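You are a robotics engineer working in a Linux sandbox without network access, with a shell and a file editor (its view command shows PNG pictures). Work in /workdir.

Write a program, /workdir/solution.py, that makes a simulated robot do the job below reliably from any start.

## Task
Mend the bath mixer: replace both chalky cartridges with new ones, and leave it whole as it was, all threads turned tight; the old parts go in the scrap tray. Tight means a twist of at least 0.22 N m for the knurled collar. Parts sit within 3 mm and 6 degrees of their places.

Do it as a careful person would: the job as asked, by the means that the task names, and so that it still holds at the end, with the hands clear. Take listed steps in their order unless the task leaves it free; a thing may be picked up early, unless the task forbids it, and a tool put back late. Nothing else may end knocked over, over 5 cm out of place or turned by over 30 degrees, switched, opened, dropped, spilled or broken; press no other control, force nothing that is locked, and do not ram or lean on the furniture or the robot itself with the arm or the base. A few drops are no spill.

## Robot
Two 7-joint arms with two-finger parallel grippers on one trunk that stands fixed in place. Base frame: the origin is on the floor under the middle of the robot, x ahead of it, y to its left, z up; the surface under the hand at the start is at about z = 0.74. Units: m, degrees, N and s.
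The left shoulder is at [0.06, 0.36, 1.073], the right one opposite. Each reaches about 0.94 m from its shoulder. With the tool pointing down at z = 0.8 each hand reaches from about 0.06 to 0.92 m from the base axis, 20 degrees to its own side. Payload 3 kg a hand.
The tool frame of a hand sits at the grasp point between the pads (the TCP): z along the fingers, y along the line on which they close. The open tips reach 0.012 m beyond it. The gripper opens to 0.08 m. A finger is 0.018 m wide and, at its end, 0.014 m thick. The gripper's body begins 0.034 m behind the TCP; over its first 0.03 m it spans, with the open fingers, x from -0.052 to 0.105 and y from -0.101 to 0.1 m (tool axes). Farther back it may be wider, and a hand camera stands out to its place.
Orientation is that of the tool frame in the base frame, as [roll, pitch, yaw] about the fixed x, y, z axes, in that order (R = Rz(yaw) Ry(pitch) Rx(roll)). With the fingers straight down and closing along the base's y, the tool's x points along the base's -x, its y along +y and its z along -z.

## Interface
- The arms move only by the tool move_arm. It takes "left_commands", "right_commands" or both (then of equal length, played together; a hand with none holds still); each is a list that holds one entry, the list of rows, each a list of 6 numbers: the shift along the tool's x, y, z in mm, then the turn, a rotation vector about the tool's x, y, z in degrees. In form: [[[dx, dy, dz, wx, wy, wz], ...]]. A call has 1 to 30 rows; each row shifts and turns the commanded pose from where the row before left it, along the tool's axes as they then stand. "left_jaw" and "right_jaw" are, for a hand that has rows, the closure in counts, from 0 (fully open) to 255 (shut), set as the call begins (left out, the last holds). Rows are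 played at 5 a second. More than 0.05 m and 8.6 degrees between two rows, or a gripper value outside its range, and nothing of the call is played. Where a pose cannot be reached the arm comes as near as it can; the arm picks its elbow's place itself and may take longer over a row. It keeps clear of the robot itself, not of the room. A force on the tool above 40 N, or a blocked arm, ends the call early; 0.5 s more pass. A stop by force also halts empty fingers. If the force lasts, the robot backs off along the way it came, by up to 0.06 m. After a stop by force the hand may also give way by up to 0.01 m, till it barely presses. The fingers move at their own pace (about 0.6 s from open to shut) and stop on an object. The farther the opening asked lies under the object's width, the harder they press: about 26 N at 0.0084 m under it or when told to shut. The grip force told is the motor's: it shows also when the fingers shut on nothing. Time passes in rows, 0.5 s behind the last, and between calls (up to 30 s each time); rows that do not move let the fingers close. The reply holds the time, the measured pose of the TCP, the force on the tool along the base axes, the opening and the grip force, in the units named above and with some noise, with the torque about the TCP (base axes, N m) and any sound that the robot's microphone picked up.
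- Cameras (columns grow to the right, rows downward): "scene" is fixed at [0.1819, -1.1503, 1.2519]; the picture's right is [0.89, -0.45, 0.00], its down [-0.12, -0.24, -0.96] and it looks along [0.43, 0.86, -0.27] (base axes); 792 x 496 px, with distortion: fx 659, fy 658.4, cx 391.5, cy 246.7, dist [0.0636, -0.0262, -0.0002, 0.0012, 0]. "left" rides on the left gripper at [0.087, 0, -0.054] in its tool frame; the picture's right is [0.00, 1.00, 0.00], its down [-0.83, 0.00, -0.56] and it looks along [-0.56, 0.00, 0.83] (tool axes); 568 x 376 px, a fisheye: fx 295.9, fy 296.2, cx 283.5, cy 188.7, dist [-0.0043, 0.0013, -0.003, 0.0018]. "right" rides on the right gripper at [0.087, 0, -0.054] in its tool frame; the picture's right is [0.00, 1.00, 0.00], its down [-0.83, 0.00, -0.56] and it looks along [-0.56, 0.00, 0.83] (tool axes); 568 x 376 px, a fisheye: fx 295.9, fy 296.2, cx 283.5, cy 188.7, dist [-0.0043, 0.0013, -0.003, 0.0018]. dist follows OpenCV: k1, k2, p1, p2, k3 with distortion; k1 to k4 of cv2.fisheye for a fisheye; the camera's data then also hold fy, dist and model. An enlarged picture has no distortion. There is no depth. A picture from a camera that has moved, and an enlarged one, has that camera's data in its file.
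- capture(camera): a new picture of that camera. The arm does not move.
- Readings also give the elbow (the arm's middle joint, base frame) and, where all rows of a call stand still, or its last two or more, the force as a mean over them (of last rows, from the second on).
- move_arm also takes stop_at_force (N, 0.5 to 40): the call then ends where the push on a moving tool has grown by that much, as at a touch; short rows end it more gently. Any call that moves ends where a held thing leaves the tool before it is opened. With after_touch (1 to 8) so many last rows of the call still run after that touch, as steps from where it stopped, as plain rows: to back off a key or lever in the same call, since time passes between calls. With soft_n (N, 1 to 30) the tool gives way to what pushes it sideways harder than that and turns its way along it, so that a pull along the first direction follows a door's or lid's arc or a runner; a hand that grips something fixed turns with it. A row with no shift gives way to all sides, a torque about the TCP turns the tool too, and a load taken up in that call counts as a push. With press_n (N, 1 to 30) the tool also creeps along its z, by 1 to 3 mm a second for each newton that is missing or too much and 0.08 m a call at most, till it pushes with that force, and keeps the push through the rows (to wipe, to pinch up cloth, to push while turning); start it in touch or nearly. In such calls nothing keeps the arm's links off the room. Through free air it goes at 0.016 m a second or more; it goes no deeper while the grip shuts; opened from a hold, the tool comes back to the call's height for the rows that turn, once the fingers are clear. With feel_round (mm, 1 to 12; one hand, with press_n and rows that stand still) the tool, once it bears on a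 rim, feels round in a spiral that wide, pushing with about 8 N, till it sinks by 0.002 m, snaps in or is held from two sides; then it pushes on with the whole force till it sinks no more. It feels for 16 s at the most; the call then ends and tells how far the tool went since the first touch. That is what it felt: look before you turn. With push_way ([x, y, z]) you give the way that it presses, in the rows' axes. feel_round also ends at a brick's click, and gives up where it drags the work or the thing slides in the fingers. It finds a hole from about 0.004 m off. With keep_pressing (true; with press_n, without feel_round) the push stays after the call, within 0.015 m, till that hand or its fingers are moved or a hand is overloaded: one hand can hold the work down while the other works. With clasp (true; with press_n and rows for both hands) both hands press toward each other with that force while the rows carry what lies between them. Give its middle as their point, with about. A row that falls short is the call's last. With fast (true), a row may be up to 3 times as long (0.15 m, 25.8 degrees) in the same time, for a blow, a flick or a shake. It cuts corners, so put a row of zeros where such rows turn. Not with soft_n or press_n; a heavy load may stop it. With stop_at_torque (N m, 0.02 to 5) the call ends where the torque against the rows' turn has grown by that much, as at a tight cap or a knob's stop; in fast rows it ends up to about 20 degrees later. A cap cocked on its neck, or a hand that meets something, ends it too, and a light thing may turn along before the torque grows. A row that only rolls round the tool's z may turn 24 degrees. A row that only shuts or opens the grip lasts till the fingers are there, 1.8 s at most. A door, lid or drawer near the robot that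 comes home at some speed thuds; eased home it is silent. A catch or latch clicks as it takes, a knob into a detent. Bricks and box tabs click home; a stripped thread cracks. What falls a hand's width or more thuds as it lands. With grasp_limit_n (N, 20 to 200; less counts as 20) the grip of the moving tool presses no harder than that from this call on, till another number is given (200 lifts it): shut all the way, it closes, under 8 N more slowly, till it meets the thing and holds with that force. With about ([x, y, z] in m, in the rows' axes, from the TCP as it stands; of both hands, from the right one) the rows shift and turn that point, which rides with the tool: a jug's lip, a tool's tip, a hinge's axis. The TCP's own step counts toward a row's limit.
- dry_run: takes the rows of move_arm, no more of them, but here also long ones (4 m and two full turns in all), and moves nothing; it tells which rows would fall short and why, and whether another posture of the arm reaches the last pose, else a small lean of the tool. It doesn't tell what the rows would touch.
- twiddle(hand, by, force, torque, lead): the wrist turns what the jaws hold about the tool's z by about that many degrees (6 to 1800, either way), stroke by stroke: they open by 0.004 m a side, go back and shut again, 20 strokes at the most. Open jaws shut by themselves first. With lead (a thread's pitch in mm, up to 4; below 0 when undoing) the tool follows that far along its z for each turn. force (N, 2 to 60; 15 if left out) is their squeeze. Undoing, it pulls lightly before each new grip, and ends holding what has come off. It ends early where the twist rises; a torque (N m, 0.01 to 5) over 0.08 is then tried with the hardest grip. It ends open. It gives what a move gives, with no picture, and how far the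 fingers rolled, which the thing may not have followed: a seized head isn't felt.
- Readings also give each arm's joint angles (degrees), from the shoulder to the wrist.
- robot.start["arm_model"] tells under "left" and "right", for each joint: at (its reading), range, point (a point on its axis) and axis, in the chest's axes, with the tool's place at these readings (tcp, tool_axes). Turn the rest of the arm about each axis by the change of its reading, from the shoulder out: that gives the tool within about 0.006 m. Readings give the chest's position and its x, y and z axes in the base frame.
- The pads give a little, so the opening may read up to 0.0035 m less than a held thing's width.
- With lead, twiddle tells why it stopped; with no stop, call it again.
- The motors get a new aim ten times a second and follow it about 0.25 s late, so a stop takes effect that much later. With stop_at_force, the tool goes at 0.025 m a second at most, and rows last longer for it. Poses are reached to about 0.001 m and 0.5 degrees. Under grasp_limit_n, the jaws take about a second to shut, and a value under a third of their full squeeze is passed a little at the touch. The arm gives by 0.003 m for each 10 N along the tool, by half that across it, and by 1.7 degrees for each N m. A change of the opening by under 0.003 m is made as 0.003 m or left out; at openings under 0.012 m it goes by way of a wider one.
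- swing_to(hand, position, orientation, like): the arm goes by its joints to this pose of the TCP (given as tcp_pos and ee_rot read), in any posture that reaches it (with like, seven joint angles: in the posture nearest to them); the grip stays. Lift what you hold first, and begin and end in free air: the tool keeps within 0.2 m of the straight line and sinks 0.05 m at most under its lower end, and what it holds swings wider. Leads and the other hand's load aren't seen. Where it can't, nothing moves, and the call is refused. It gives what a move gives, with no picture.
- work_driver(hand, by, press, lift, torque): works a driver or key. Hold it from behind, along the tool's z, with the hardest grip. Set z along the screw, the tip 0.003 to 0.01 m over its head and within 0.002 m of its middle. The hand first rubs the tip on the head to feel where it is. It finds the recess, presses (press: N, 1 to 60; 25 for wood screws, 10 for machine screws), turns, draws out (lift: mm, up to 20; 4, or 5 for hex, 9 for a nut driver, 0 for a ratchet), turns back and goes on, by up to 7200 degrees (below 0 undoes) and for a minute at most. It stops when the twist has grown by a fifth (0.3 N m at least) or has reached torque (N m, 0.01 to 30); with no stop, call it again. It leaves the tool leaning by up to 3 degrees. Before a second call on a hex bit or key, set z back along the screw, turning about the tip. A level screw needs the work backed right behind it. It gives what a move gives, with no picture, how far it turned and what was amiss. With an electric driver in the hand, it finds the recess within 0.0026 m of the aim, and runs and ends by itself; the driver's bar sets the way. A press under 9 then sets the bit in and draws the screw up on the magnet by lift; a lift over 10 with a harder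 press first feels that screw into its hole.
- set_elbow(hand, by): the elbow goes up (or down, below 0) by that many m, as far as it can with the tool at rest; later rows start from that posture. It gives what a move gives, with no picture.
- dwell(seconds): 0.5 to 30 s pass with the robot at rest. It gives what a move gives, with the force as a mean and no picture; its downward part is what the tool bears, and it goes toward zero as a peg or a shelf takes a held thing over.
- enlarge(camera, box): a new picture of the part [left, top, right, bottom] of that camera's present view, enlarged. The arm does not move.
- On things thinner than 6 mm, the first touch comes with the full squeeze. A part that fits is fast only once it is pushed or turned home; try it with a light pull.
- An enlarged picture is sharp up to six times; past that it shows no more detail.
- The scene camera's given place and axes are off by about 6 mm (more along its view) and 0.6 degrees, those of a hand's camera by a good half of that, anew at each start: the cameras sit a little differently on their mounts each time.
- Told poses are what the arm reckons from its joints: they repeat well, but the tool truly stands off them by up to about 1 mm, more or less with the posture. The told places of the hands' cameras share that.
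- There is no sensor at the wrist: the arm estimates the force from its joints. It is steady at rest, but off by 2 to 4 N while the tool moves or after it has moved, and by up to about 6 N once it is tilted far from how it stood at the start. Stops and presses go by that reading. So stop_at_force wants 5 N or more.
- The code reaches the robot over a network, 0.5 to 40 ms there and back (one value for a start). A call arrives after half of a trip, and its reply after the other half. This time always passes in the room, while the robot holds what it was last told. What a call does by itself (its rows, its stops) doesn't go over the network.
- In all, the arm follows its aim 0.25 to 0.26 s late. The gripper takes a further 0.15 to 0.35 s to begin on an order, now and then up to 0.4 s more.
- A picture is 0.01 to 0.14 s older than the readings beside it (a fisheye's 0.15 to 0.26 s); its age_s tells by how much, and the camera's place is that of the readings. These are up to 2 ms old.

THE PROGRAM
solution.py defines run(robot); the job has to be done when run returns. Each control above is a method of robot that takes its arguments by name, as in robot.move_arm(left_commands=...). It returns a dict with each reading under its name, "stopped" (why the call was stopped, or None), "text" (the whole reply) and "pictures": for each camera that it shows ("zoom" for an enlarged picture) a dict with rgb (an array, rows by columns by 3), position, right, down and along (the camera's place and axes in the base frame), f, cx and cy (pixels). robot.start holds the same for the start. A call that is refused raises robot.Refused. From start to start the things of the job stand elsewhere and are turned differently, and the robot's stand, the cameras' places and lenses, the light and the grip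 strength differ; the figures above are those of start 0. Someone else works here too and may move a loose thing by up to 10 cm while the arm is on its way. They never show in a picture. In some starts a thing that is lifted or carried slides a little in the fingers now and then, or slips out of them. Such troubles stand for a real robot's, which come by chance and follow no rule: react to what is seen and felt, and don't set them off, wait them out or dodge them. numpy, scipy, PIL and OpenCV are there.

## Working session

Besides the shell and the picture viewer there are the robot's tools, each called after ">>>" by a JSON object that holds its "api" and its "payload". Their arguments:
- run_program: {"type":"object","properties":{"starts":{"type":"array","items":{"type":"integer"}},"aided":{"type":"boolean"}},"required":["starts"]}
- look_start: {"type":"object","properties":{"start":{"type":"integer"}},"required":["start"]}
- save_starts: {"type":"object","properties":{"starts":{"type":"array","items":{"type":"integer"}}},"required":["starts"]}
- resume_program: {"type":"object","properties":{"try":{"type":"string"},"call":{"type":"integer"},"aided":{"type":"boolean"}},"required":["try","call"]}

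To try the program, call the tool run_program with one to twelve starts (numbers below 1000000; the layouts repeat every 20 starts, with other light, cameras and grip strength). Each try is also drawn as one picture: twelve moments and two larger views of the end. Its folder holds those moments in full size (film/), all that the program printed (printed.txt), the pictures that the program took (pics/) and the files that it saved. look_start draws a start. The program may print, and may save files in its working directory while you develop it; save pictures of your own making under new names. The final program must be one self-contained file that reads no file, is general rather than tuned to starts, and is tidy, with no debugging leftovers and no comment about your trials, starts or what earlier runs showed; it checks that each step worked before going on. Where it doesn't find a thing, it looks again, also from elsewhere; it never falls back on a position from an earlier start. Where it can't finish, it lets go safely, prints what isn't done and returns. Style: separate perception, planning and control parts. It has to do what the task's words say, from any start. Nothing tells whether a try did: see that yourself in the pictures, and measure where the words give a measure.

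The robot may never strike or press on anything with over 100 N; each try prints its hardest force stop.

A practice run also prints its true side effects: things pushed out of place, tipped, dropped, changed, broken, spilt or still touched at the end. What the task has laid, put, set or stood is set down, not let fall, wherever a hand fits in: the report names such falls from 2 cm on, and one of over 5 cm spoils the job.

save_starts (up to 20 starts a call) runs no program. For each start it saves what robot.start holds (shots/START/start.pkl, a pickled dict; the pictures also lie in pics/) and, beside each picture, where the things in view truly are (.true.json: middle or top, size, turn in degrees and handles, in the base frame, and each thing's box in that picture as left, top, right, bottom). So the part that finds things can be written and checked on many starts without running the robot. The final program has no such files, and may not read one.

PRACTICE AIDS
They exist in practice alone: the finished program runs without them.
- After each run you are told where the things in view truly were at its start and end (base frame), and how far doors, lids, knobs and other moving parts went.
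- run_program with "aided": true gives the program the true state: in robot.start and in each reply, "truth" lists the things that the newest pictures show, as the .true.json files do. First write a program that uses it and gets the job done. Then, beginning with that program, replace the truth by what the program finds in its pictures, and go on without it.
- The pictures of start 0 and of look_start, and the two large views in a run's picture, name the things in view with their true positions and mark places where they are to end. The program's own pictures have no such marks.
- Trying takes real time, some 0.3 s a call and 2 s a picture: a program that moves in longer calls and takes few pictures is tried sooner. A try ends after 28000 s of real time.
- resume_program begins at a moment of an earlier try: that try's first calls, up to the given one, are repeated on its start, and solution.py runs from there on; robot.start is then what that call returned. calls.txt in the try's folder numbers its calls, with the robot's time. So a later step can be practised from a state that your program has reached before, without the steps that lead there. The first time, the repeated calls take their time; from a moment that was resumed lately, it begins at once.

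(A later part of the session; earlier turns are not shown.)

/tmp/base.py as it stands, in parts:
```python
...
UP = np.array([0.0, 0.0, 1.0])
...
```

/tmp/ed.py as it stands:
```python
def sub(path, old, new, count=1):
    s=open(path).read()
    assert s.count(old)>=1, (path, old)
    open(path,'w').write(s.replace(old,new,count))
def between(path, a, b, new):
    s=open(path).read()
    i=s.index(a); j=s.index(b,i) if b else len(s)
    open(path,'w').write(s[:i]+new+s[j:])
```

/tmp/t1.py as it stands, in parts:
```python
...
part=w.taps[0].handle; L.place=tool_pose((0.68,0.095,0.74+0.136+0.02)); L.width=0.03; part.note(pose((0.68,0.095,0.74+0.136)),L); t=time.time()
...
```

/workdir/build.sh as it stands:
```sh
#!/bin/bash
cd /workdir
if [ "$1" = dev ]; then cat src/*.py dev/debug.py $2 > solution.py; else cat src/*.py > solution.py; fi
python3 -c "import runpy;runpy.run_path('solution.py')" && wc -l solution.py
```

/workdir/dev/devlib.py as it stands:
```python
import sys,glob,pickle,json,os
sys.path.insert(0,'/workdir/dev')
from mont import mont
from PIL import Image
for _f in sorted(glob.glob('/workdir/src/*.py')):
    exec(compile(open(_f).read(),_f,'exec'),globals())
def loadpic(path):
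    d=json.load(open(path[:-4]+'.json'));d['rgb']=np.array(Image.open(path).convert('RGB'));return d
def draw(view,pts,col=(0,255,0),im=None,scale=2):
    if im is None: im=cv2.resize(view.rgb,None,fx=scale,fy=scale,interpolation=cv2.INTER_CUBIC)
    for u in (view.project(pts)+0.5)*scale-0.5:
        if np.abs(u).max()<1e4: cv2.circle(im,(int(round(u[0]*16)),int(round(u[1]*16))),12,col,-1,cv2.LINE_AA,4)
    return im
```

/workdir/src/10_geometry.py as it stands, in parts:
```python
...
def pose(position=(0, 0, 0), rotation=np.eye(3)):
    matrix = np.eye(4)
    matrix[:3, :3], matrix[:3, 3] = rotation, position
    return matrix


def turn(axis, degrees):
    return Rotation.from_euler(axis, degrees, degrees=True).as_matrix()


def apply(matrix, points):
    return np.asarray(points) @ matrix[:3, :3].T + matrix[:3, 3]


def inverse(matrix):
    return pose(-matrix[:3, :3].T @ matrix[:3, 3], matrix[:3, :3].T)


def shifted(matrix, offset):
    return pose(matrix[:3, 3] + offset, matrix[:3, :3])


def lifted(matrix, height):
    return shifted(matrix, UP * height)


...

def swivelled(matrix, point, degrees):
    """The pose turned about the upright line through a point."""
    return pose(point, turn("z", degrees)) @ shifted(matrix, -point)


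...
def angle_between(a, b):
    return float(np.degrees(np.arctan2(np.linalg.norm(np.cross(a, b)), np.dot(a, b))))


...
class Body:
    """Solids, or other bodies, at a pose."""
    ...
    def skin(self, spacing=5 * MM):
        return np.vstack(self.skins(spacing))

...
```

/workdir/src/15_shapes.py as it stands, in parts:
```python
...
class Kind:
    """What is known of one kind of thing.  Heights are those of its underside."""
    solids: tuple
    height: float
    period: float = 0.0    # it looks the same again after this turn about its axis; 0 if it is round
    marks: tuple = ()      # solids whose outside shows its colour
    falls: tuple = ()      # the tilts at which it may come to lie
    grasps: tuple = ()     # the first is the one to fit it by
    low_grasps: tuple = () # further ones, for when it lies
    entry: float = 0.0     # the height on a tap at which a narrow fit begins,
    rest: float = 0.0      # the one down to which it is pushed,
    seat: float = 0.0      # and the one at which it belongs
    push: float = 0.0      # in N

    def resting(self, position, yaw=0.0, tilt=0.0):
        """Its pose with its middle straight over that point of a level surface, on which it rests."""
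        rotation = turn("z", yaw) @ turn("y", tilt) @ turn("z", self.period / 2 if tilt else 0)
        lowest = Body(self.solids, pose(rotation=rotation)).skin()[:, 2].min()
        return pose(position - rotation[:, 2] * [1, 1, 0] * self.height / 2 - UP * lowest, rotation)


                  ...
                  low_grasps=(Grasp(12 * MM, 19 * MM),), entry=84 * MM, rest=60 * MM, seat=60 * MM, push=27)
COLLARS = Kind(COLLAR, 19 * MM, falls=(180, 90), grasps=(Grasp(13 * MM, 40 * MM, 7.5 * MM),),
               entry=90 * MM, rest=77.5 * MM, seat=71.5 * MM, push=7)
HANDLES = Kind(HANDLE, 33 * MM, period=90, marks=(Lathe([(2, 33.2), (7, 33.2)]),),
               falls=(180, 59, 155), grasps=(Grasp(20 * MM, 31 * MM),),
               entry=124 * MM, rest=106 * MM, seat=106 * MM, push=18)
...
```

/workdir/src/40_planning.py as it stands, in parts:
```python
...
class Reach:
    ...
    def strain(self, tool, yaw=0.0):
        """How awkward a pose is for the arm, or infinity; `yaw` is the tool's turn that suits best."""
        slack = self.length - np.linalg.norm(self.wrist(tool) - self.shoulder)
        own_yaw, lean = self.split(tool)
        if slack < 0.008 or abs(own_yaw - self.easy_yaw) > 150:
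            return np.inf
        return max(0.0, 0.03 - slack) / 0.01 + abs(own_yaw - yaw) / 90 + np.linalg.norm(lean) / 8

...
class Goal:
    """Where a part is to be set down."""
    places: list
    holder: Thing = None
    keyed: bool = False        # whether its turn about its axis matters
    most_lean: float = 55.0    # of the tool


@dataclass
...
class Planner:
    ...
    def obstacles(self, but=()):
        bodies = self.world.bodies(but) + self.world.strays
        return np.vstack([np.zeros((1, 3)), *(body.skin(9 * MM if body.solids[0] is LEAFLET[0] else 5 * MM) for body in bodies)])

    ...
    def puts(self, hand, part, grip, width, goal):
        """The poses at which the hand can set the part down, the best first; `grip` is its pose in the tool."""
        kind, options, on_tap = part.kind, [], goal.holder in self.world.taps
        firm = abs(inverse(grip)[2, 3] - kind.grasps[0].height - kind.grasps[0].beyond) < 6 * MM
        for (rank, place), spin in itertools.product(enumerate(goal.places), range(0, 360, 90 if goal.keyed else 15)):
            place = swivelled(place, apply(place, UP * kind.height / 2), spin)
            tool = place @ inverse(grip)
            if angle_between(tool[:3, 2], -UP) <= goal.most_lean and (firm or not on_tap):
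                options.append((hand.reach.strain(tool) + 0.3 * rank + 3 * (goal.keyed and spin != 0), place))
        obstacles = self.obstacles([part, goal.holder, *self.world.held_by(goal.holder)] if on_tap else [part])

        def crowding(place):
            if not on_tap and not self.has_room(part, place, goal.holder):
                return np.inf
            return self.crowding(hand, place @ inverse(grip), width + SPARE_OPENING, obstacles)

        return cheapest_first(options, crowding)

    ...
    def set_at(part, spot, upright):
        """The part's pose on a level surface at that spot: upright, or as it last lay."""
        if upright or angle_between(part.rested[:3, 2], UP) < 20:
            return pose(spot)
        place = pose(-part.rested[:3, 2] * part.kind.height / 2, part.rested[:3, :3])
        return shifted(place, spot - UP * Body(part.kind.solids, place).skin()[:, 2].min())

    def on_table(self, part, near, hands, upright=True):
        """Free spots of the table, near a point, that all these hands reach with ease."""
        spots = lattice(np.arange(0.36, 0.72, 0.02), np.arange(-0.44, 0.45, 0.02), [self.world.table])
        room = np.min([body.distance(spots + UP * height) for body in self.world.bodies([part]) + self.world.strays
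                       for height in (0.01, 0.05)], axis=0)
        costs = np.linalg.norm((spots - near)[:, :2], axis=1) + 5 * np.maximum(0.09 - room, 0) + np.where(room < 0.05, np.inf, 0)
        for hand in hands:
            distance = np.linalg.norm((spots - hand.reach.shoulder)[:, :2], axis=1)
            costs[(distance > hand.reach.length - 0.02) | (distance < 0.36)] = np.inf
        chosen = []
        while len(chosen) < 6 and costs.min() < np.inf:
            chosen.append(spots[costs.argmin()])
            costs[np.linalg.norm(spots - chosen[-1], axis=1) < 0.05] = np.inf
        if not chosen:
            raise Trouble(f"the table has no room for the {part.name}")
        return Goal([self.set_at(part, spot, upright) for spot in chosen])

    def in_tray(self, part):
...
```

```bash
cd /workdir && cat src/60_job.py
```

```text
# ======================================================================================================
# The job
# ======================================================================================================

LOOK_HEIGHT = 0.06     # how far over its grasp the hand takes its last look at a part
LOOK_OPENING = 0.056   # jaws this wide are out of the camera's way
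PITCH = 2.0            # of the collar's thread, in mm
TIGHT = 0.22           # N m
ATTEMPTS = 10          # at moving one part
ROUNDS = 3             # through the whole job


class Job:
    def __init__(self, robot):
        self.robot, self.world = robot, World()
        self.sight, self.planner = Sight(self.world), Planner(self.world)
        self.hands = [Hand(robot, side) for side in ("left", "right")]

    # ---- Getting about ----

    def nearest_hands(self, position):
        return sorted(self.hands, key=lambda hand: level_distance(hand.reach.shoulder, position))

    def retire(self, hand):
        """Takes the hand up and out of the other's way."""
        aside = tool_pose(hand.reach.shoulder * [1, 1.25, 1] + [0.38, 0, 0])
        if np.linalg.norm(hand.place[:3, 3] - aside[:3, 3]) > 0.02:
            hand.shift(UP * max(0.0, self.world.table + 0.26 - hand.place[2, 3]), 0.03)
            hand.unwind()
            hand.move(aside)

    def other(self, hand):
        return self.hands[hand is self.hands[0]]

    def make_room(self, hand):
        self.retire(self.other(hand))

    def travel(self, hand, target, opening=None):
        """Goes over the top of all that stands in between, and down to the target."""
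        self.make_room(hand)
        if level_distance(hand.place[:3, 3], target[:3, 3]) > 3 * MM or angle_between(hand.place[:3, 0], target[:3, 0]) > 3:
            route = self.planner.route(hand, target)
            if route[0][2, 3] > hand.place[2, 3] + 2 * MM:
                self.go(hand, route[0], step=0.02)
            self.go(hand, *route[1:], step=0.03, opening=opening)
        self.go(hand, target, step=0.015, opening=opening)

    def go(self, hand, *poses, **options):
        stopped = hand.move(*poses, **options)
        self.feel_for_part(hand)
        if stopped or np.linalg.norm((hand.place - poses[-1])[:3, 3]) > 0.01:
            raise Trouble(f"the {hand.side} hand did not get there ({stopped or 'out of reach'})")

    def feel_for_part(self, hand):
        for part in self.world.held_by(hand):
            if hand.width < 4 * MM:
                self.world.lose(part)
                raise Trouble(f"the {part.name} slipped out")

    # ---- Finding things ----

    def lookouts(self, near=None):
        """Hands and poses to look at the table from: first round a point, if one is given, then all over it."""
        views = [] if near is None else [(near, yaw, 0.34, (20, 0, -15)) for yaw in (0, 70, -70)]
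        views += [(spot, 0, 0.48, (0, -15)) for spot in ((0.74, 0.12), (0.74, -0.12), (0.8, 0.34), (0.8, -0.34))]
        views += [(spot, 0, 0.42, (20, 0)) for spot in ((0.48, 0.2), (0.48, -0.2), (0.8, 0.1), (0.8, -0.1))]
        views += [((0.8, 0.0), yaw, 0.42, (10, 0)) for yaw in (80, -80)]
        for spot, yaw, distance, leans in views:
            for hand, lean in itertools.product(self.nearest_hands(spot), leans):
                tool = self.planner.lookout(hand, spot, yaw, lean, distance)
                if tool is not None and self.can_follow(hand, [tool]):
                    yield hand, tool
                    break

    def tap_views(self, tap):
        """Takes the tap's own hand to one pose after another from which it sees the tap."""
        hand = self.nearest_hands(tap.middle)[0]
        roomy = np.sign(hand.reach.easy_yaw)
        for yaw, lean, distance in ((0, -15, 0.15), (-55, 0, 0.075), (0, 0, 0.075), (70, 0, 0.075), (140, 0, 0.075),
                                    (140, 25, 0.09), (70, -20, 0.09)):
            tool = tool_pose(apply(tap.place, UP * HANDLES.seat), yaw * roomy, lean)
            tool = backed(tool, distance)
            if self.planner.is_free(hand, tool) and self.can_follow(hand, [tool]):
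                self.travel(hand, tool, FULL_OPENING)
                yield hand

    def can_follow(self, hand, poses):
        self.make_room(hand)
        return hand.can_follow(poses)

    def seek(self, things, near=None):
        """Looks from one place after another until the things are found."""
        lookouts = self.lookouts(near)
        while missing := [thing.name for thing in things if thing.lost]:
            hand, tool = next(lookouts, (None, None))
            if hand is None:
                raise Trouble(f"the {missing[0]} is nowhere to be seen")
            self.travel(hand, tool, None if self.world.held_by(hand) else FULL_OPENING)
            self.sight.take_stock(hand)

    def find_again(self, part):
        """Looks for a lost part: on the tap near which it was last, if so, and then on the table."""
        for tap in self.world.taps:
            if level_distance(part.middle, tap.middle) < 0.05:
                for hand in itertools.islice(self.tap_views(tap), 1, 3):
                    if self.sight.check_on_tap(hand, part, tap):
                        return
        self.seek([part], part.middle)

    def measure_tap(self, tap):
        """Looks at the whole tap from several sides, which also tells how the hand's camera is mounted."""
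        sightings = []
        for hand in self.tap_views(tap):
            view = hand.camera.close(hand.place, Body(self.world.stack(tap), tap.place).skin(), 5 * MM)
            sighting = self.sight.fit_tap(hand, view, tap, reach=(10, 10, 8))
            if sighting.good:
                sightings.append((view, sighting.place))
                tap.note(pose(hand.camera.calibrate(sightings, self.world.table), tap.place[:3, :3]))
            if len(sightings) > 2 and self.sight.check_on_tap(hand, tap.handle, tap):
                tap.handle_turn = heading(tap.handle.local[:3, 0])
        if len(sightings) < 3:
            raise Trouble(f"the {tap.name} does not show well")

    # ---- Taking ----

    def stages(self, part, hand, goal):
        """Where the hand may take the part, by preference.

        That is to its goal; upright to the table, where the hand nearest to the goal can take it afresh;
        to the other hand, which can turn it over; or just as it lies to a free spot of the table.
        """
        hands = hand, self.nearest_hands(goal.places[0][:3, 3])[0]
        near = sum(each.reach.shoulder for each in hands) * [0, 0.3, 0] + [0.48, 0, 0]
        standing, lying = (self.planner.on_table(part, near, hands, upright) for upright in (True, False))
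        return goal, standing, self.other(hand), lying

    def onward(self, hand, part, grip, width, stage):
        """The poses at which the hand can leave the part at that stage, the best first."""
        if stage in self.hands:
            return (tool for tool, _ in self.planner.meetings(hand, part, grip, width, stage))
        return (place @ inverse(grip) for place in self.planner.puts(hand, part, grip, width, stage))

    def plan(self, part, goal):
        """The hold with which the part gets to the best stage."""
        hands = self.nearest_hands(part.middle)
        for stages in zip(*(self.stages(part, hand, goal) for hand in hands)):
            for hand, stage in zip(hands, stages):
                for hold in itertools.islice(self.planner.holds(hand, part), 16):
                    take, grip = hold.tool, inverse(hold.tool) @ part.place
                    for put in itertools.islice(self.onward(hand, part, grip, hold.grasp.width, stage), 2):
                        if self.can_follow(hand, [lifted(take, 0.15), take, lifted(take, 0.1), lifted(put, 0.06), put]):
                            return hold
        raise Trouble(f"no hand finds a way to move the {part.name}")

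    def approach(self, hold, part):
        """Brings the open hand over the part and looks whether all is as it was thought to be."""
        hand, before = hold.hand, part.place
        if part.holder not in self.world.taps:
            self.travel(hand, lifted(hold.tool, max(LOOK_HEIGHT, self.world.table + 0.21 - hold.tool[2, 3])), FULL_OPENING)
            self.sight.take_stock(hand)
            if part.lost or level_distance(part.place[:3, 3], before[:3, 3]) > 0.01:
                raise Trouble(f"the {part.name} has moved")
            if self.planner.crowding(hand, hold.tool, hold.opening, self.planner.obstacles([part])) == np.inf:
                raise Trouble(f"something has come in the way of the {part.name}")
        self.travel(hand, lifted(hold.tool, LOOK_HEIGHT), max(hold.opening, LOOK_OPENING))
        if not self.sight.check(hand, part):
            self.world.lose(part)
            raise Trouble(f"the {part.name} has gone")
        hold.tool = self.planner.follow(hold.tool, part, before)
        self.go(hand, lifted(hold.tool, hand.place[2, 3] - hold.tool[2, 3]), opening=hold.opening)

    def close_on(self, hold, part):
        hand = hold.hand
        self.go(hand, hold.tool, step=0.005, stop_at_force=9)
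        hand.align(lambda: hold.tool[:3, 3] - hand.place[:3, 3], 0.7 * MM)
        hand.set_jaws(0.0)
        if not -4 * MM < hand.width - hold.grasp.width < (10 if 20 < part.tilt < 160 else 3) * MM:
            hand.set_jaws(hold.opening)
            raise Trouble(f"the fingers missed the {part.name}")

    def pick(self, hold, part):
        """Takes the part off the table or off its tap."""
        hand, tap = hold.hand, part.holder
        self.approach(hold, part)
        self.close_on(hold, part)
        if tap in self.world.taps:
            if part.kind is COLLARS and part.local[2, 3] < COLLARS.rest + 3 * MM:
                self.unscrew(hand, tap)
            part.note(part.place, hand)
            self.draw_off(hand, part, tap)
            hand.unwind()
        else:
            part.note(part.place, hand)
            self.go(hand, lifted(hand.place, 0.02), step=0.005)

    def draw_off(self, hand, part, tap):
        """Pulls the held part up till it is clear of the tap; lets go if it sticks."""
        if hand.shift(UP * (self.world.top(tap) + 0.012 - part.place[2, 3]), 0.005):
            self.feel_for_part(hand)
            hand.set_jaws(part.kind.grasps[0].width + SPARE_OPENING)
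            self.world.lose(part)
            raise Trouble(f"the {part.name} did not come along")

    def unscrew(self, hand, tap):
        """Undoes the collar, and ends holding it."""
        collar, grasp = tap.collar, COLLARS.grasps[0]
        tap.tight = False
        for _ in range(10):
            if "come off" in hand.twiddle(by=-360, force=40, lead=-PITCH, torque=1.5)["text"]:
                collar.note(lifted(tap.place, hand.place[2, 3] - grasp.height - grasp.beyond - tap.place[2, 3]), tap)
                return
            self.regrip(hand, tap)
            start = hand.place[2, 3]
            if collar.local[2, 3] > COLLARS.rest - 0.7 * MM and hand.tug():
                collar.note(lifted(collar.place, hand.place[2, 3] - start), tap)
                return
        hand.set_jaws(grasp.width + SPARE_OPENING)
        raise Trouble(f"the {collar.name} does not come off")

    def regrip(self, hand, tap):
        """Looks how high the collar has come, and shuts the open fingers on it there."""
        grasp = COLLARS.grasps[0]
        hand.set_jaws(grasp.width + SPARE_OPENING)
        hand.unwind()
        self.sight.check_on_tap(hand, tap.collar, tap)
        hand.align(lambda: apply(tap.collar.place, UP * (grasp.height + grasp.beyond)) - hand.place[:3, 3], 0.5 * MM)
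        hand.set_jaws(0.0)

    # ---- Setting down ----

    def put(self, hand, part, goal):
        """Sets the part that the hand holds down at the goal; tells whether the hand found a way to."""
        for place in itertools.islice(self.planner.puts(hand, part, part.local, hand.width, goal), 6):
            tool = place @ inverse(part.local)
            if self.can_follow(hand, [lifted(hand.place, 0.03), lifted(tool, 0.06), tool]):
                if goal.holder in self.world.taps:
                    self.fit_on(hand, part, place, goal.holder)
                else:
                    self.survey_spot(hand, part, place, goal.holder)
                    self.stand(hand, part, place, goal.holder)
                return True
        return False

    def hand_over(self, giver, part, taker):
        """Lets the other hand take the part by its top; tells whether the two found a way to."""
        grip = part.local
        meetings = itertools.islice(self.planner.meetings(giver, part, grip, giver.width, taker), 12)
        tool, hold = next(((tool, hold) for tool, hold in meetings
                           if self.can_follow(giver, [lifted(giver.place, 0.06), tool, backed(tool, 0.1)])
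                           and taker.can_follow([backed(hold.tool, 0.12), hold.tool])), (None, None))
        if hold is None:
            return False
        self.travel(giver, tool)
        self.sight.check_grip(giver, part)
        if angle_between(grip[:3, 2], part.local[:3, 2]) > 4 or np.linalg.norm((grip - part.local)[:3, 3]) > 3 * MM:
            raise Trouble(f"the {part.name} has slid in the fingers")
        point = UP * hold.grasp.height
        hold.tool = shifted(hold.tool, apply(part.place, point) - apply(tool @ grip, point))
        try:
            self.go(taker, lifted(backed(hold.tool, 0.12), 0.05), backed(hold.tool, 0.12), opening=hold.opening)
            self.go(taker, backed(hold.tool, 0.05), step=0.015)
            self.close_on(hold, part)
            giver.set_jaws(giver.width + SPARE_OPENING)
            part.note(part.place, taker)
        finally:
            empty = self.other(part.holder)
            empty.move(backed(empty.place, 0.1), step=0.012)
        return True

    def survey_spot(self, hand, part, place, tray):
        """Carries the part over its spot, and looks whether that is still free, and still in the tray."""
        tool = place @ inverse(part.local)
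        self.travel(hand, lifted(tool, CARRY_HEIGHT))
        self.sight.check_grip(hand, part)
        self.sight.take_stock(hand)
        if tray is not None and not tray.lost and not self.sight.check(hand, tray):
            self.world.lose(tray)
        if not self.planner.has_room(part, place, tray) or self.planner.crowding(
                hand, tool, hand.width + SPARE_OPENING, self.planner.obstacles([part])) == np.inf:
            raise Trouble(f"the spot for the {part.name} is no longer fit")

    def carry(self, hand, part, place):
        """Moves the held part, by a short straight way, to that pose."""
        self.go(hand, place @ inverse(part.local), step=0.01)

    def stand(self, hand, part, place, tray):
        """Sets the part down on the table or in the tray."""
        for _ in range(3):
            self.carry(hand, part, lifted(place, 4 * MM))
            hand.push(lambda: 3.5, 10 * MM)
            self.feel_for_part(hand)
            self.sight.check_grip(hand, part)
            offset = (part.place - place)[:3, 3]
            if angle_between(part.place[:3, 2], place[:3, 2]) < 5 and abs(offset[2]) < 3 * MM:
                return self.release(hand, part, shifted(place, offset * [1, 1, 0]), tray)
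            self.go(hand, lifted(hand.place, 0.015), step=0.005)
        raise Trouble(f"the {part.name} does not come to stand")

    def fit_on(self, hand, part, place, tap):
        """Slides the part onto its tap and pushes it down."""
        kind, seated, top = part.kind, inverse(tap.place) @ place, self.world.top(tap) - tap.place[2, 3]

        def at(height):
            return lifted(tap.place @ seated, height - kind.rest)

        def height():
            return part.place[2, 3] - tap.place[2, 3]

        def miss():
            return (tap.place[:3, 3] - part.place[:3, 3]) * [1, 1, 0]

        def force():
            return kind.push if height() < kind.entry - 4 * MM else min(kind.push, 15)

        self.travel(hand, at(top + 0.015) @ inverse(part.local))
        for attempt in range(3):
            self.sight.check_grip(hand, part, tap)
            self.carry(hand, part, at(top + 0.006))
            if top > kind.entry:
                self.carry(hand, part, at(kind.entry + 0.006))
            self.sight.check_grip(hand, part, tap)
            if part.tilt > 1:
                self.carry(hand, part, at(kind.entry + 0.006))
            hand.align(miss, 0.4 * MM)
            hand.push(force, height() - kind.rest + 5 * MM, miss)
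            if attempt and height() > kind.entry - 4 * MM:
                hand.feel_round()
                hand.push(force, height() - kind.rest + 5 * MM, miss)
            self.feel_for_part(hand)
            if height() < kind.rest + 3 * MM:
                return self.release(hand, part, at(kind.rest), tap)
            self.draw_off(hand, part, tap)
        raise Trouble(f"the {part.name} does not go onto the {tap.name}")

    def release(self, hand, part, place, holder):
        """Lets go of the part at that pose, draws back, and looks whether it stays there."""
        hand.set_jaws(hand.width + SPARE_OPENING)
        part.note(place, holder)
        self.go(hand, lifted(hand.place, 0.03), step=0.01)
        self.go(hand, lifted(hand.place, LOOK_HEIGHT - 0.03), opening=max(hand.width, LOOK_OPENING))
        if not self.sight.check(hand, part):
            self.world.lose(part)
            raise Trouble(f"the {part.name} is not where it was put")

    def bring(self, part, find_goal, arrived):
        """Moves the part to the goal that find_goal gives, starting afresh where something goes wrong."""
        for _ in range(ATTEMPTS):
            if part.lost:
                self.find_again(part)
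            if arrived():
                return
            self.seek([self.world.tray], self.world.tray.middle)
            try:
                if part.holder not in self.hands:
                    self.pick(self.plan(part, find_goal()), part)
                hand = part.holder
                self.feel_for_part(hand)
                self.sight.check_grip(hand, part)
                if not any((self.hand_over if stage in self.hands else self.put)(hand, part, stage)
                           for stage in self.stages(part, hand, find_goal())):
                    raise Trouble(f"the {hand.side} hand finds no place for the {part.name}")
            except Trouble as trouble:
                print(f"Trying again, as {trouble}.")
        if part.lost or not arrived():
            raise Trouble(f"the {part.name} did not get to its place")

    # ---- The steps ----

    def park(self, part, tap):
        hand = self.nearest_hands(tap.middle)[0]
        near = tap.middle + [-0.2, 0.08 * np.sign(hand.reach.shoulder[1]), 0]
        self.bring(part, lambda: self.planner.on_table(part, near, [hand]), lambda: part.holder is None)

    def scrap(self, part):
        self.bring(part, lambda: self.planner.in_tray(part), lambda: part.holder is self.world.tray)

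    def mount(self, part, tap):
        self.bring(part, lambda: self.planner.on_tap(part, tap), lambda: tap.bears(part, part.kind.rest + 2 * MM))

    def tighten(self, tap):
        """Screws the collar down until it bears a good deal more than the twist that is asked for, and stays put."""
        hand, collar = self.nearest_hands(tap.middle)[0], tap.collar
        hold = next(self.planner.holds(hand, collar), None)
        if hold is None:
            raise Trouble(f"the {hand.side} hand has no room at the {collar.name}")
        self.approach(hold, collar)
        self.close_on(hold, collar)
        wrenched = False
        for _ in range(10):
            reply = hand.twiddle(by=360, force=30, lead=PITCH, torque=1.4 * TIGHT)
            resists = "rose" in reply["text"]
            tap.tight = resists and wrenched and abs(reply["fingers rolled"]) < 15
            if tap.tight:
                break
            self.regrip(hand, tap)
            wrenched = resists and tap.bears(collar)
            if wrenched:
                hand.wrench()
        self.release(hand, collar, collar.place, tap)
        if not tap.tight:
            raise Trouble(f"the {collar.name} does not get tight")

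    def survey(self):
        """Finds the mixer, the new cartridges and the tray, and measures the taps."""
        world = self.world
        self.seek([*world.taps, *world.spares, world.tray])
        for tap in world.taps:
            self.measure_tap(tap)
        for tap, spare in zip(world.taps, sorted(world.spares, key=lambda spare: -spare.middle[1])):
            tap.new = spare

    def mend(self):
        """Does, in their order, those steps that are still to do."""
        taps = self.world.taps
        for tap in taps[::-1]:
            if tap.handle.holder is tap and not tap.tight:
                self.park(tap.handle, tap)
        for tap in taps:
            if tap.collar.holder is tap and not tap.bears(tap.new):
                self.park(tap.collar, tap)
        for tap in taps[::-1]:
            self.scrap(tap.old)
        for tap in sorted(taps, key=lambda tap: -tap.new.middle[0]):
            self.mount(tap.new, tap)
        for tap in taps[::-1]:
            self.mount(tap.collar, tap)
            if not tap.tight:
                self.tighten(tap)
        for tap in taps:
            self.mount(tap.handle, tap)

    def inspect(self):
        """Looks once more at the taps and into the tray."""
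        world = self.world
        for tap in world.taps[::-1]:
            unseen = [part for part in (tap.handle, tap.collar) if part.holder is tap]
            for hand in itertools.islice(self.tap_views(tap), 3):
                unseen = [part for part in unseen if not self.sight.check_on_tap(hand, part, tap)]
                if not unseen:
                    break
            for part in unseen:
                world.lose(part)
        for hand, tool in itertools.islice(self.lookouts(world.tray.middle), 1):
            self.travel(hand, tool, FULL_OPENING)
            self.sight.take_stock(hand)

    def let_go(self, hand):
        """Sets down what the hand holds, and takes the hand away."""
        for part in self.world.held_by(hand):
            spots = self.planner.on_table(part, hand.place[:3, 3], [hand]).places
            try:
                self.travel(hand, tool_pose(lifted(spots[0], 0.1)[:3, 3]))
                hand.shift(-UP * 0.1, 0.004, stop_at_force=6)
            finally:
                hand.set_jaws(FULL_OPENING)
                self.world.lose(part)
        self.retire(hand)


def run(robot):
    job = Job(robot)
    for _ in range(ROUNDS):
        try:
            if any(tap.new is None for tap in job.world.taps):
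                job.survey()
            job.mend()
            job.inspect()
        except (Trouble, robot.Refused) as trouble:
            print(f"Taking stock, as {trouble}.")
        if not any(job.world.faults()):
            break
    for hand in job.hands:
        try:
            job.let_go(hand)
        except (Trouble, robot.Refused):
            job.retire(hand)
    print("\n".join(job.world.faults()) or "The mixer is mended.")
```

```bash
cd /workdir && cat dev/debug.py exp/drops.py dev/log.sh /tmp/t1.py /tmp/ed.py; ls runs | tail -20; du -sh runs; df -h /workdir | tail -1; free -m
```

```text
# ---------------- development add-on ----------------
import time as _time, os as _os, pickle as _pickle
np.set_printoptions(precision=4, suppress=True, linewidth=170)
_T0=_time.time(); _state={'n':0,'t':0,'truth':[],'calls':0,'k':0}
_print=print
def _log(*a):
    with open('log.txt','a') as f: _print(f"[{_state['calls']} t{_state['t']:.0f}]",*a,file=f)
def print(*a): _log('PRINT',*a); _print(*a)
class _Robot:
    def __init__(s,r): s._r=r; s.start=r.start; s.Refused=r.Refused
    def __getattr__(s,name):
        f=getattr(s._r,name)
        def call(**kw):
            rep=f(**kw); _state['calls']+=1; _state['t']=rep.get('t',_state['t'])
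            if rep.get('truth'): _state['truth']=rep['truth']
            extra=[l.replace('the force on the tool changed by as much as was asked; the commanded pose now lies on the row\'s line, as far along as the tool got','force') for l in rep['text'].split('\n') if not l.startswith(("left_","right_","chest","t:","stops so far")) and "joints allow" not in l]
            if name in('move_arm','twiddle'):
                side=kw.get('hand') or ('left' if 'left_commands' in kw else 'right')
                opts={k:v for k,v in kw.items() if not k.endswith('commands') and k not in('push_way','hand')}
                if rep['stopped'] or extra or name=='twiddle' or set(opts)-{side+'_jaw'} or _VERBOSE:
                    _log('  ',name,side,opts,'p',rep[side+'_tcp_pos'],rep[side+'_ee_rot'],'F',rep[side+'_ft_force'],'T',rep[side+'_wrist_torque'],'w',rep[side+'_gripper_width'],'g',rep[side+'_gripper_force'],'STOP' if rep['stopped'] else '',extra)
            if name=='dry_run' and 'short' in rep['text']: _log('   dry',rep['text'][:150])
            return rep
        return call
_VERBOSE=False
_fit=fit
def fit(view,solids,guesses,reach,doubt,blockers=(),pivot=None):
    t=_time.process_time(); s=_fit(view,solids,guesses,reach,doubt,blockers,pivot)
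    import sys; who=sys._getframe(1); thing=who.f_locals.get('thing') or who.f_locals.get('part') or who.f_locals.get('tap')
    g=min(guesses,key=lambda g:np.abs(g-s.place).sum()); _state['k']+=1
    mid=s.place[:3,3] if thing is None else apply(s.place,UP*thing.kind.height/2)
    tr=[x for x in _state['truth'] if 'centre' in x and np.linalg.norm(np.array(x['centre'])-mid)<0.012] if thing is not None and thing.kind is not PILLARS else []
    err=min([(mid-np.array(x['centre']))*1000 for x in tr],key=np.linalg.norm).round(1) if tr else ''
    _log(f"  fit{_state['k']}",who.f_code.co_name,getattr(thing,'name',''),f"sup {s.support:.2f}",s.place[:3,3],f"tilt {angle_between(s.place[:3,2],UP):.1f} yaw {heading(s.place[:3,0]):.0f} moved",((s.place[:3,3]-g[:3,3])*1000).round(1),'err',err,f"{_time.process_time()-t:.1f}s")
    im=view.rgb.copy(); o=Outline(view,Body(solids,s.place),blockers,spacing=5)
    for u in o.pixels: cv2.circle(im,(int(round(u[0]*16)),int(round(u[1]*16))),10,(0,255,0) if s.good else (255,0,0),-1,cv2.LINE_AA,4)
    cv2.putText(im,f"{_state['k']} {who.f_code.co_name} {getattr(thing,'name','')} {s.support:.2f}",(3,14),0,0.5,(255,0,255),1,cv2.LINE_AA)
    cv2.imwrite(f"fit{_state['k']:03d}.jpg",im[...,::-1],[cv2.IMWRITE_JPEG_QUALITY,85])
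    return s
def _trace(cls,name,after=None):
    f=getattr(cls,name)
    def g(self,*a,**k):
        names=[getattr(x,'name',None) or getattr(x,'side',None) for x in a]
        _log(name,[n for n in names if n]); r=f(self,*a,**k)
        if after: after(self,a,r)
        return r
    setattr(cls,name,g)
def _yl(hand,tool):
    y,l=hand.reach.split(tool); return f"{hand.side} {tool[:3,3]} yaw {y:.0f} lean {np.linalg.norm(l):.0f}"
_trace(Job,'plan',lambda s,a,r:_log('   ->',_yl(r.hand,r.tool),r.grasp.height,r.opening))
for _n in ('measure_tap','pick','stand','fit_on','tighten','release','find_again','inspect','regrip','hand_over'): _trace(Job,_n)
_trace(Sight,'take_stock',lambda s,a,r:_log('   lost',[t.name for t in s.world.things if t.lost],'strays',[b.place[:2,3] for b in s.world.strays],'leaflet',s.world.leaflet is not None))
_trace(Camera,'calibrate',lambda s,a,r:_log('   mount',s.mount[:3,3]*1000,Rotation.from_matrix(s.mount[:3,:3]).as_rotvec(degrees=True),'tap',r,'res',[((apply(v.told@s.mount@inverse(v.place)@p,UP*0.09)-UP*0.09-r)*1000).round(1).tolist() for v,p in a[0]]))
_run=run
def run(robot):
    _run(_Robot(robot)); _log('end cpu',_time.process_time(),'real',_time.time()-_T0,'rss',__import__('resource').getrusage(0).ru_maxrss/1024)

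# forced drops, to practise the recovery
_rng=np.random.default_rng(); _drop={'at':None,'p':0.55}
_close=Job.close_on
def _close_on(self,hold,part):
    _close(self,hold,part); _drop['job']=self
    _drop['at']=_rng.uniform(0.03,0.42) if _rng.random()<_drop['p'] else None
Job.close_on=_close_on
_play=Hand.play
def _p(self,rows,opening=None,**o):
    job=_drop.get('job')
    if job and _drop['at'] is not None and job.world.held_by(self) and opening is None and not o:
        d=np.cumsum([np.linalg.norm(r[:3])*MM for r in rows])
        if d[-1]>_drop['at'] and d[-1]>0.015:
            k=int(np.searchsorted(d,_drop['at'])); _drop['at']=None
            if k: _play(self,rows[:k])
            part=job.world.held_by(self)[0]; _log('DROP',part.name,part.place[:3,3])
            _play(self,rows[k:k+1],self.width+0.006); self.set_jaws(0.0)
            return 'dropped'
        _drop['at']=max(0,_drop['at']-d[-1])
    return _play(self,rows,opening,**o)
Hand.play=_p
def _tighten(self,tap): tap.tight=True
Job.tighten=_tighten
Tap.bears.__defaults__=(None,)
_bears=Tap.bears
Tap.bears=lambda s,part,highest=None: _bears(s,part,highest or (part.kind.rest+2*MM if part else None))
#!/bin/bash
# usage: log.sh run from to
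cut -c1-${4:-250} /workdir/runs/$1/log.txt | grep -v "fit_tap\|calibrate\|  mount\|   dry\|take_stock" | awk -v a=${2:-0} -v b=${3:-99999} '{n=substr($1,2)+0; if(n>=a&&n<=b) print}'
import sys,time; sys.path.insert(0,'/workdir/dev')
from devlib import *
np.set_printoptions(precision=3,suppress=True)
class R: pass
r=R(); r.start=pickle.load(open('/workdir/shots/8/start.pkl','rb'))
job=Job(r); w=job.world; w.place_mixer(pose([0.68,0.02,0.74])); w.tray.note(pose([0.62,-0.31,0.74]))
w.leaflet=pose([0.81,-0.05,0.74])
job.can_follow=lambda h,p: True
L,Rr=job.hands
for part,tilts in ((w.spares[0],(81,104)),(w.taps[0].collar,(180,90)),(w.taps[0].handle,(180,59,155))):
  for tilt in tilts:
    for pos,yaw in (((0.842,0.262),-49),((0.5,0.1),100)):
      part.note(part.kind.resting(np.array([*pos,0.74]),yaw,tilt)); t=time.time()
      goal=job.planner.on_tap(part,w.taps[0])
      try: h=job.plan(part,goal)
      except Trouble as e: print(part.name,tilt,pos,e); continue
      grip=inverse(h.tool)@part.place
      for i,st in enumerate(job.stages(part,h.hand,goal)):
          o=next(job.onward(h.hand,part,grip,h.grasp.width,st),None)
          if o is not None: break
      y,l=h.hand.reach.split(h.tool); y2,l2=h.hand.reach.split(o)
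      print(part.name,tilt,pos,h.hand.side,'grasp',h.grasp.height,f'yaw {y:.0f} lean {np.linalg.norm(l):.0f} stage',i,o[:3,3],f'yaw {y2:.0f} lean {np.linalg.norm(l2):.0f}',f'{time.time()-t:.1f}s')
  part.lost=True
part=w.taps[0].handle; L.place=tool_pose((0.68,0.095,0.74+0.136+0.02)); L.width=0.03; part.note(pose((0.68,0.095,0.74+0.136)),L); t=time.time()
print(np.array([p[:3,3] for p in job.planner.route(L,tool_pose((0.48,0.18,0.798)))]).T,time.time()-t)
def sub(path, old, new, count=1):
    s=open(path).read()
    assert s.count(old)>=1, (path, old)
    open(path,'w').write(s.replace(old,new,count))
def between(path, a, b, new):
    s=open(path).read()
    i=s.index(a); j=s.index(b,i) if b else len(s)
    open(path,'w').write(s[:i]+new+s[j:])
016_start2
016_start3
016_start7
017_start3
018_start2
019_start2
020_start2
021_start0
021_start1
021_start10
021_start11
021_start17
021_start2
021_start4
021_start5
021_start6
021_start7
021_start8
021_start9
022_start3
1.3G	runs
/dev/vda        252G  2.8G   79G   4% /
               total        used        free      shared  buff/cache   available
Mem:            3984         366        3524          13         322        3618
Swap:              0           0           0
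```

```bash
cd /workdir && cat > /tmp/p3.py <<'EOF'
import sys; sys.path.insert(0,'/tmp')
from ed import *
sub('src/15_shapes.py', '''    falls: tuple = ()      # the tilts at which it may come to lie
''','''    falls: tuple = ()      # the tilts at which it may come to lie
    settles: tuple = ()    # tilts from which it surely sinks upright by itself
''')
sub('src/15_shapes.py', '''falls=(180, 90), grasps''','''falls=(180, 90), settles=(20, 35), grasps''')
sub('src/15_shapes.py', '''falls=(180, 59, 155), grasps''','''falls=(180, 59, 155), settles=(15,), grasps''')
sub('src/10_geometry.py', '''def swivelled(matrix, point, degrees):
    """The pose turned about the upright line through a point."""
    return pose(point, turn("z", degrees)) @ shifted(matrix, -point)
''','''def swivelled(matrix, point, degrees, axis=UP):
    """The pose turned about a line through a point."""
    return pose(point, Rotation.from_rotvec(axis * degrees, degrees=True).as_matrix()) @ shifted(matrix, -point)
''')
sub('src/40_planning.py','''    most_lean: float = 55.0    # of the tool
''','''    most_lean: float = 55.0    # of the tool
    tips: tuple = ()           # the angles by which the part may be tipped when it is let go
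''')
between('src/40_planning.py','''        for (rank, place), spin in itertools.product(enumerate(goal.places)''','''        obstacles = self.obstacles([part, goal.holder''','''        spins, tips = range(0, 360, 90 if goal.keyed else 15), (0, *goal.tips, *np.negative(goal.tips))
        for (rank, level), spin, tip in itertools.product(enumerate(goal.places), spins, tips):
            middle = apply(level, UP * kind.height / 2)
            place = swivelled(level, middle, spin)
            if tip:
                place = swivelled(place, middle, tip, (place @ inverse(grip))[:3, 1])
                place = lifted(place, level[2, 3] - Body(kind.solids, place).skin()[:, 2].min())
            tool = place @ inverse(grip)
            if angle_between(tool[:3, 2], -UP) <= goal.most_lean and (firm or not on_tap):
                cost = hand.reach.strain(tool) + 0.3 * rank + 3 * (goal.keyed and spin != 0) + abs(tip) / 2
                options.append((cost, place))
''')
sub('src/40_planning.py','''        return Goal([self.set_at(part, spot, upright) for spot in chosen])
''','''        return Goal([self.set_at(part, spot, upright) for spot in chosen], tips=part.kind.settles * upright)
''')
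EOF
python3 /tmp/p3.py && ./build.sh dev && time python3 /tmp/t1.py; cat runs/022_start3/printed.txt | head; tail -3 runs/022_start3/log.txt
```

```text
1949 solution.py
new cartridge 81 (0.842, 0.262) left grasp 0.012 yaw -49 lean 0 stage 2 [0.45  0.    0.843] yaw -89 lean 47 1.4s
new cartridge 81 (0.5, 0.1) left grasp 0.012 yaw -80 lean 6 stage 2 [0.45  0.    0.824] yaw 84 lean 57 4.6s
new cartridge 104 (0.842, 0.262) left grasp 0.012 yaw -49 lean 0 stage 2 [0.45  0.    0.854] yaw -87 lean 52 0.9s
new cartridge 104 (0.5, 0.1) left grasp 0.012 yaw -80 lean 0 stage 2 [0.45  0.    0.835] yaw 87 lean 52 1.9s
hot collar 180 (0.842, 0.262) left grasp 0.013000000000000001 yaw -30 lean 6 stage 2 [0.45  0.    0.892] yaw 6 lean 90 2.2s
hot collar 180 (0.5, 0.1) left grasp 0.013000000000000001 yaw 0 lean 0 stage 2 [0.45  0.    0.884] yaw -135 lean 90 4.1s
hot collar 90 (0.842, 0.262) left grasp 0.013000000000000001 yaw -49 lean 6 stage 3 [0.483 0.22  0.768] yaw -4 lean 6 12.2s
hot collar 90 (0.5, 0.1) left grasp 0.013000000000000001 yaw -80 lean 0 stage 1 [0.484 0.22  0.766] yaw 0 lean 55 1.5s
hot handle 180 (0.842, 0.262) left grasp 0.02 yaw -49 lean 6 stage 2 [0.45 0.   0.89] yaw -152 lean 87 1.0s
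hot handle 180 (0.5, 0.1) left grasp 0.02 yaw 10 lean 0 stage 2 [0.45 0.   0.88] yaw -139 lean 86 2.0s
hot handle 59 (0.842, 0.262) left grasp 0.02 yaw -49 lean 6 stage 3 [0.483 0.22  0.761] yaw -4 lean 6 5.5s
hot handle 59 (0.5, 0.1) left grasp 0.02 yaw -80 lean 0 stage 1 [0.479 0.22  0.763] yaw 0 lean 44 0.3s
hot handle 155 (0.842, 0.262) left grasp 0.02 yaw -49 lean 6 stage 2 [0.45  0.    0.877] yaw -129 lean 79 0.8s
hot handle 155 (0.5, 0.1) left grasp 0.02 yaw -80 lean 0 stage 2 [0.45  0.    0.873] yaw 46 lean 77 1.9s
[[0.68  0.66  0.64  0.62  0.6   0.58  0.56  0.54  0.52  0.5   0.48 ]
 [0.095 0.103 0.112 0.12  0.129 0.138 0.146 0.154 0.163 0.171 0.18 ]
 [0.896 0.896 0.896 0.879 0.842 0.805 0.798 0.798 0.798 0.798 0.798]] 0.0051920413970947266
right_elbow: [0.2169, -0.2449, 1.335]
chest position: [0.0002, 0.0001, 1.073]
chest axes: [[1.0, 0.0, 0.0], [0.0, 1.0, 0.0], [0.0, 0.0, 1.0]]
real	0m40.613s
user	0m40.694s
sys	0m0.068s
```

```bash
cd /workdir && ./build.sh dev exp/drops.py
```

```text
1976 solution.py
```

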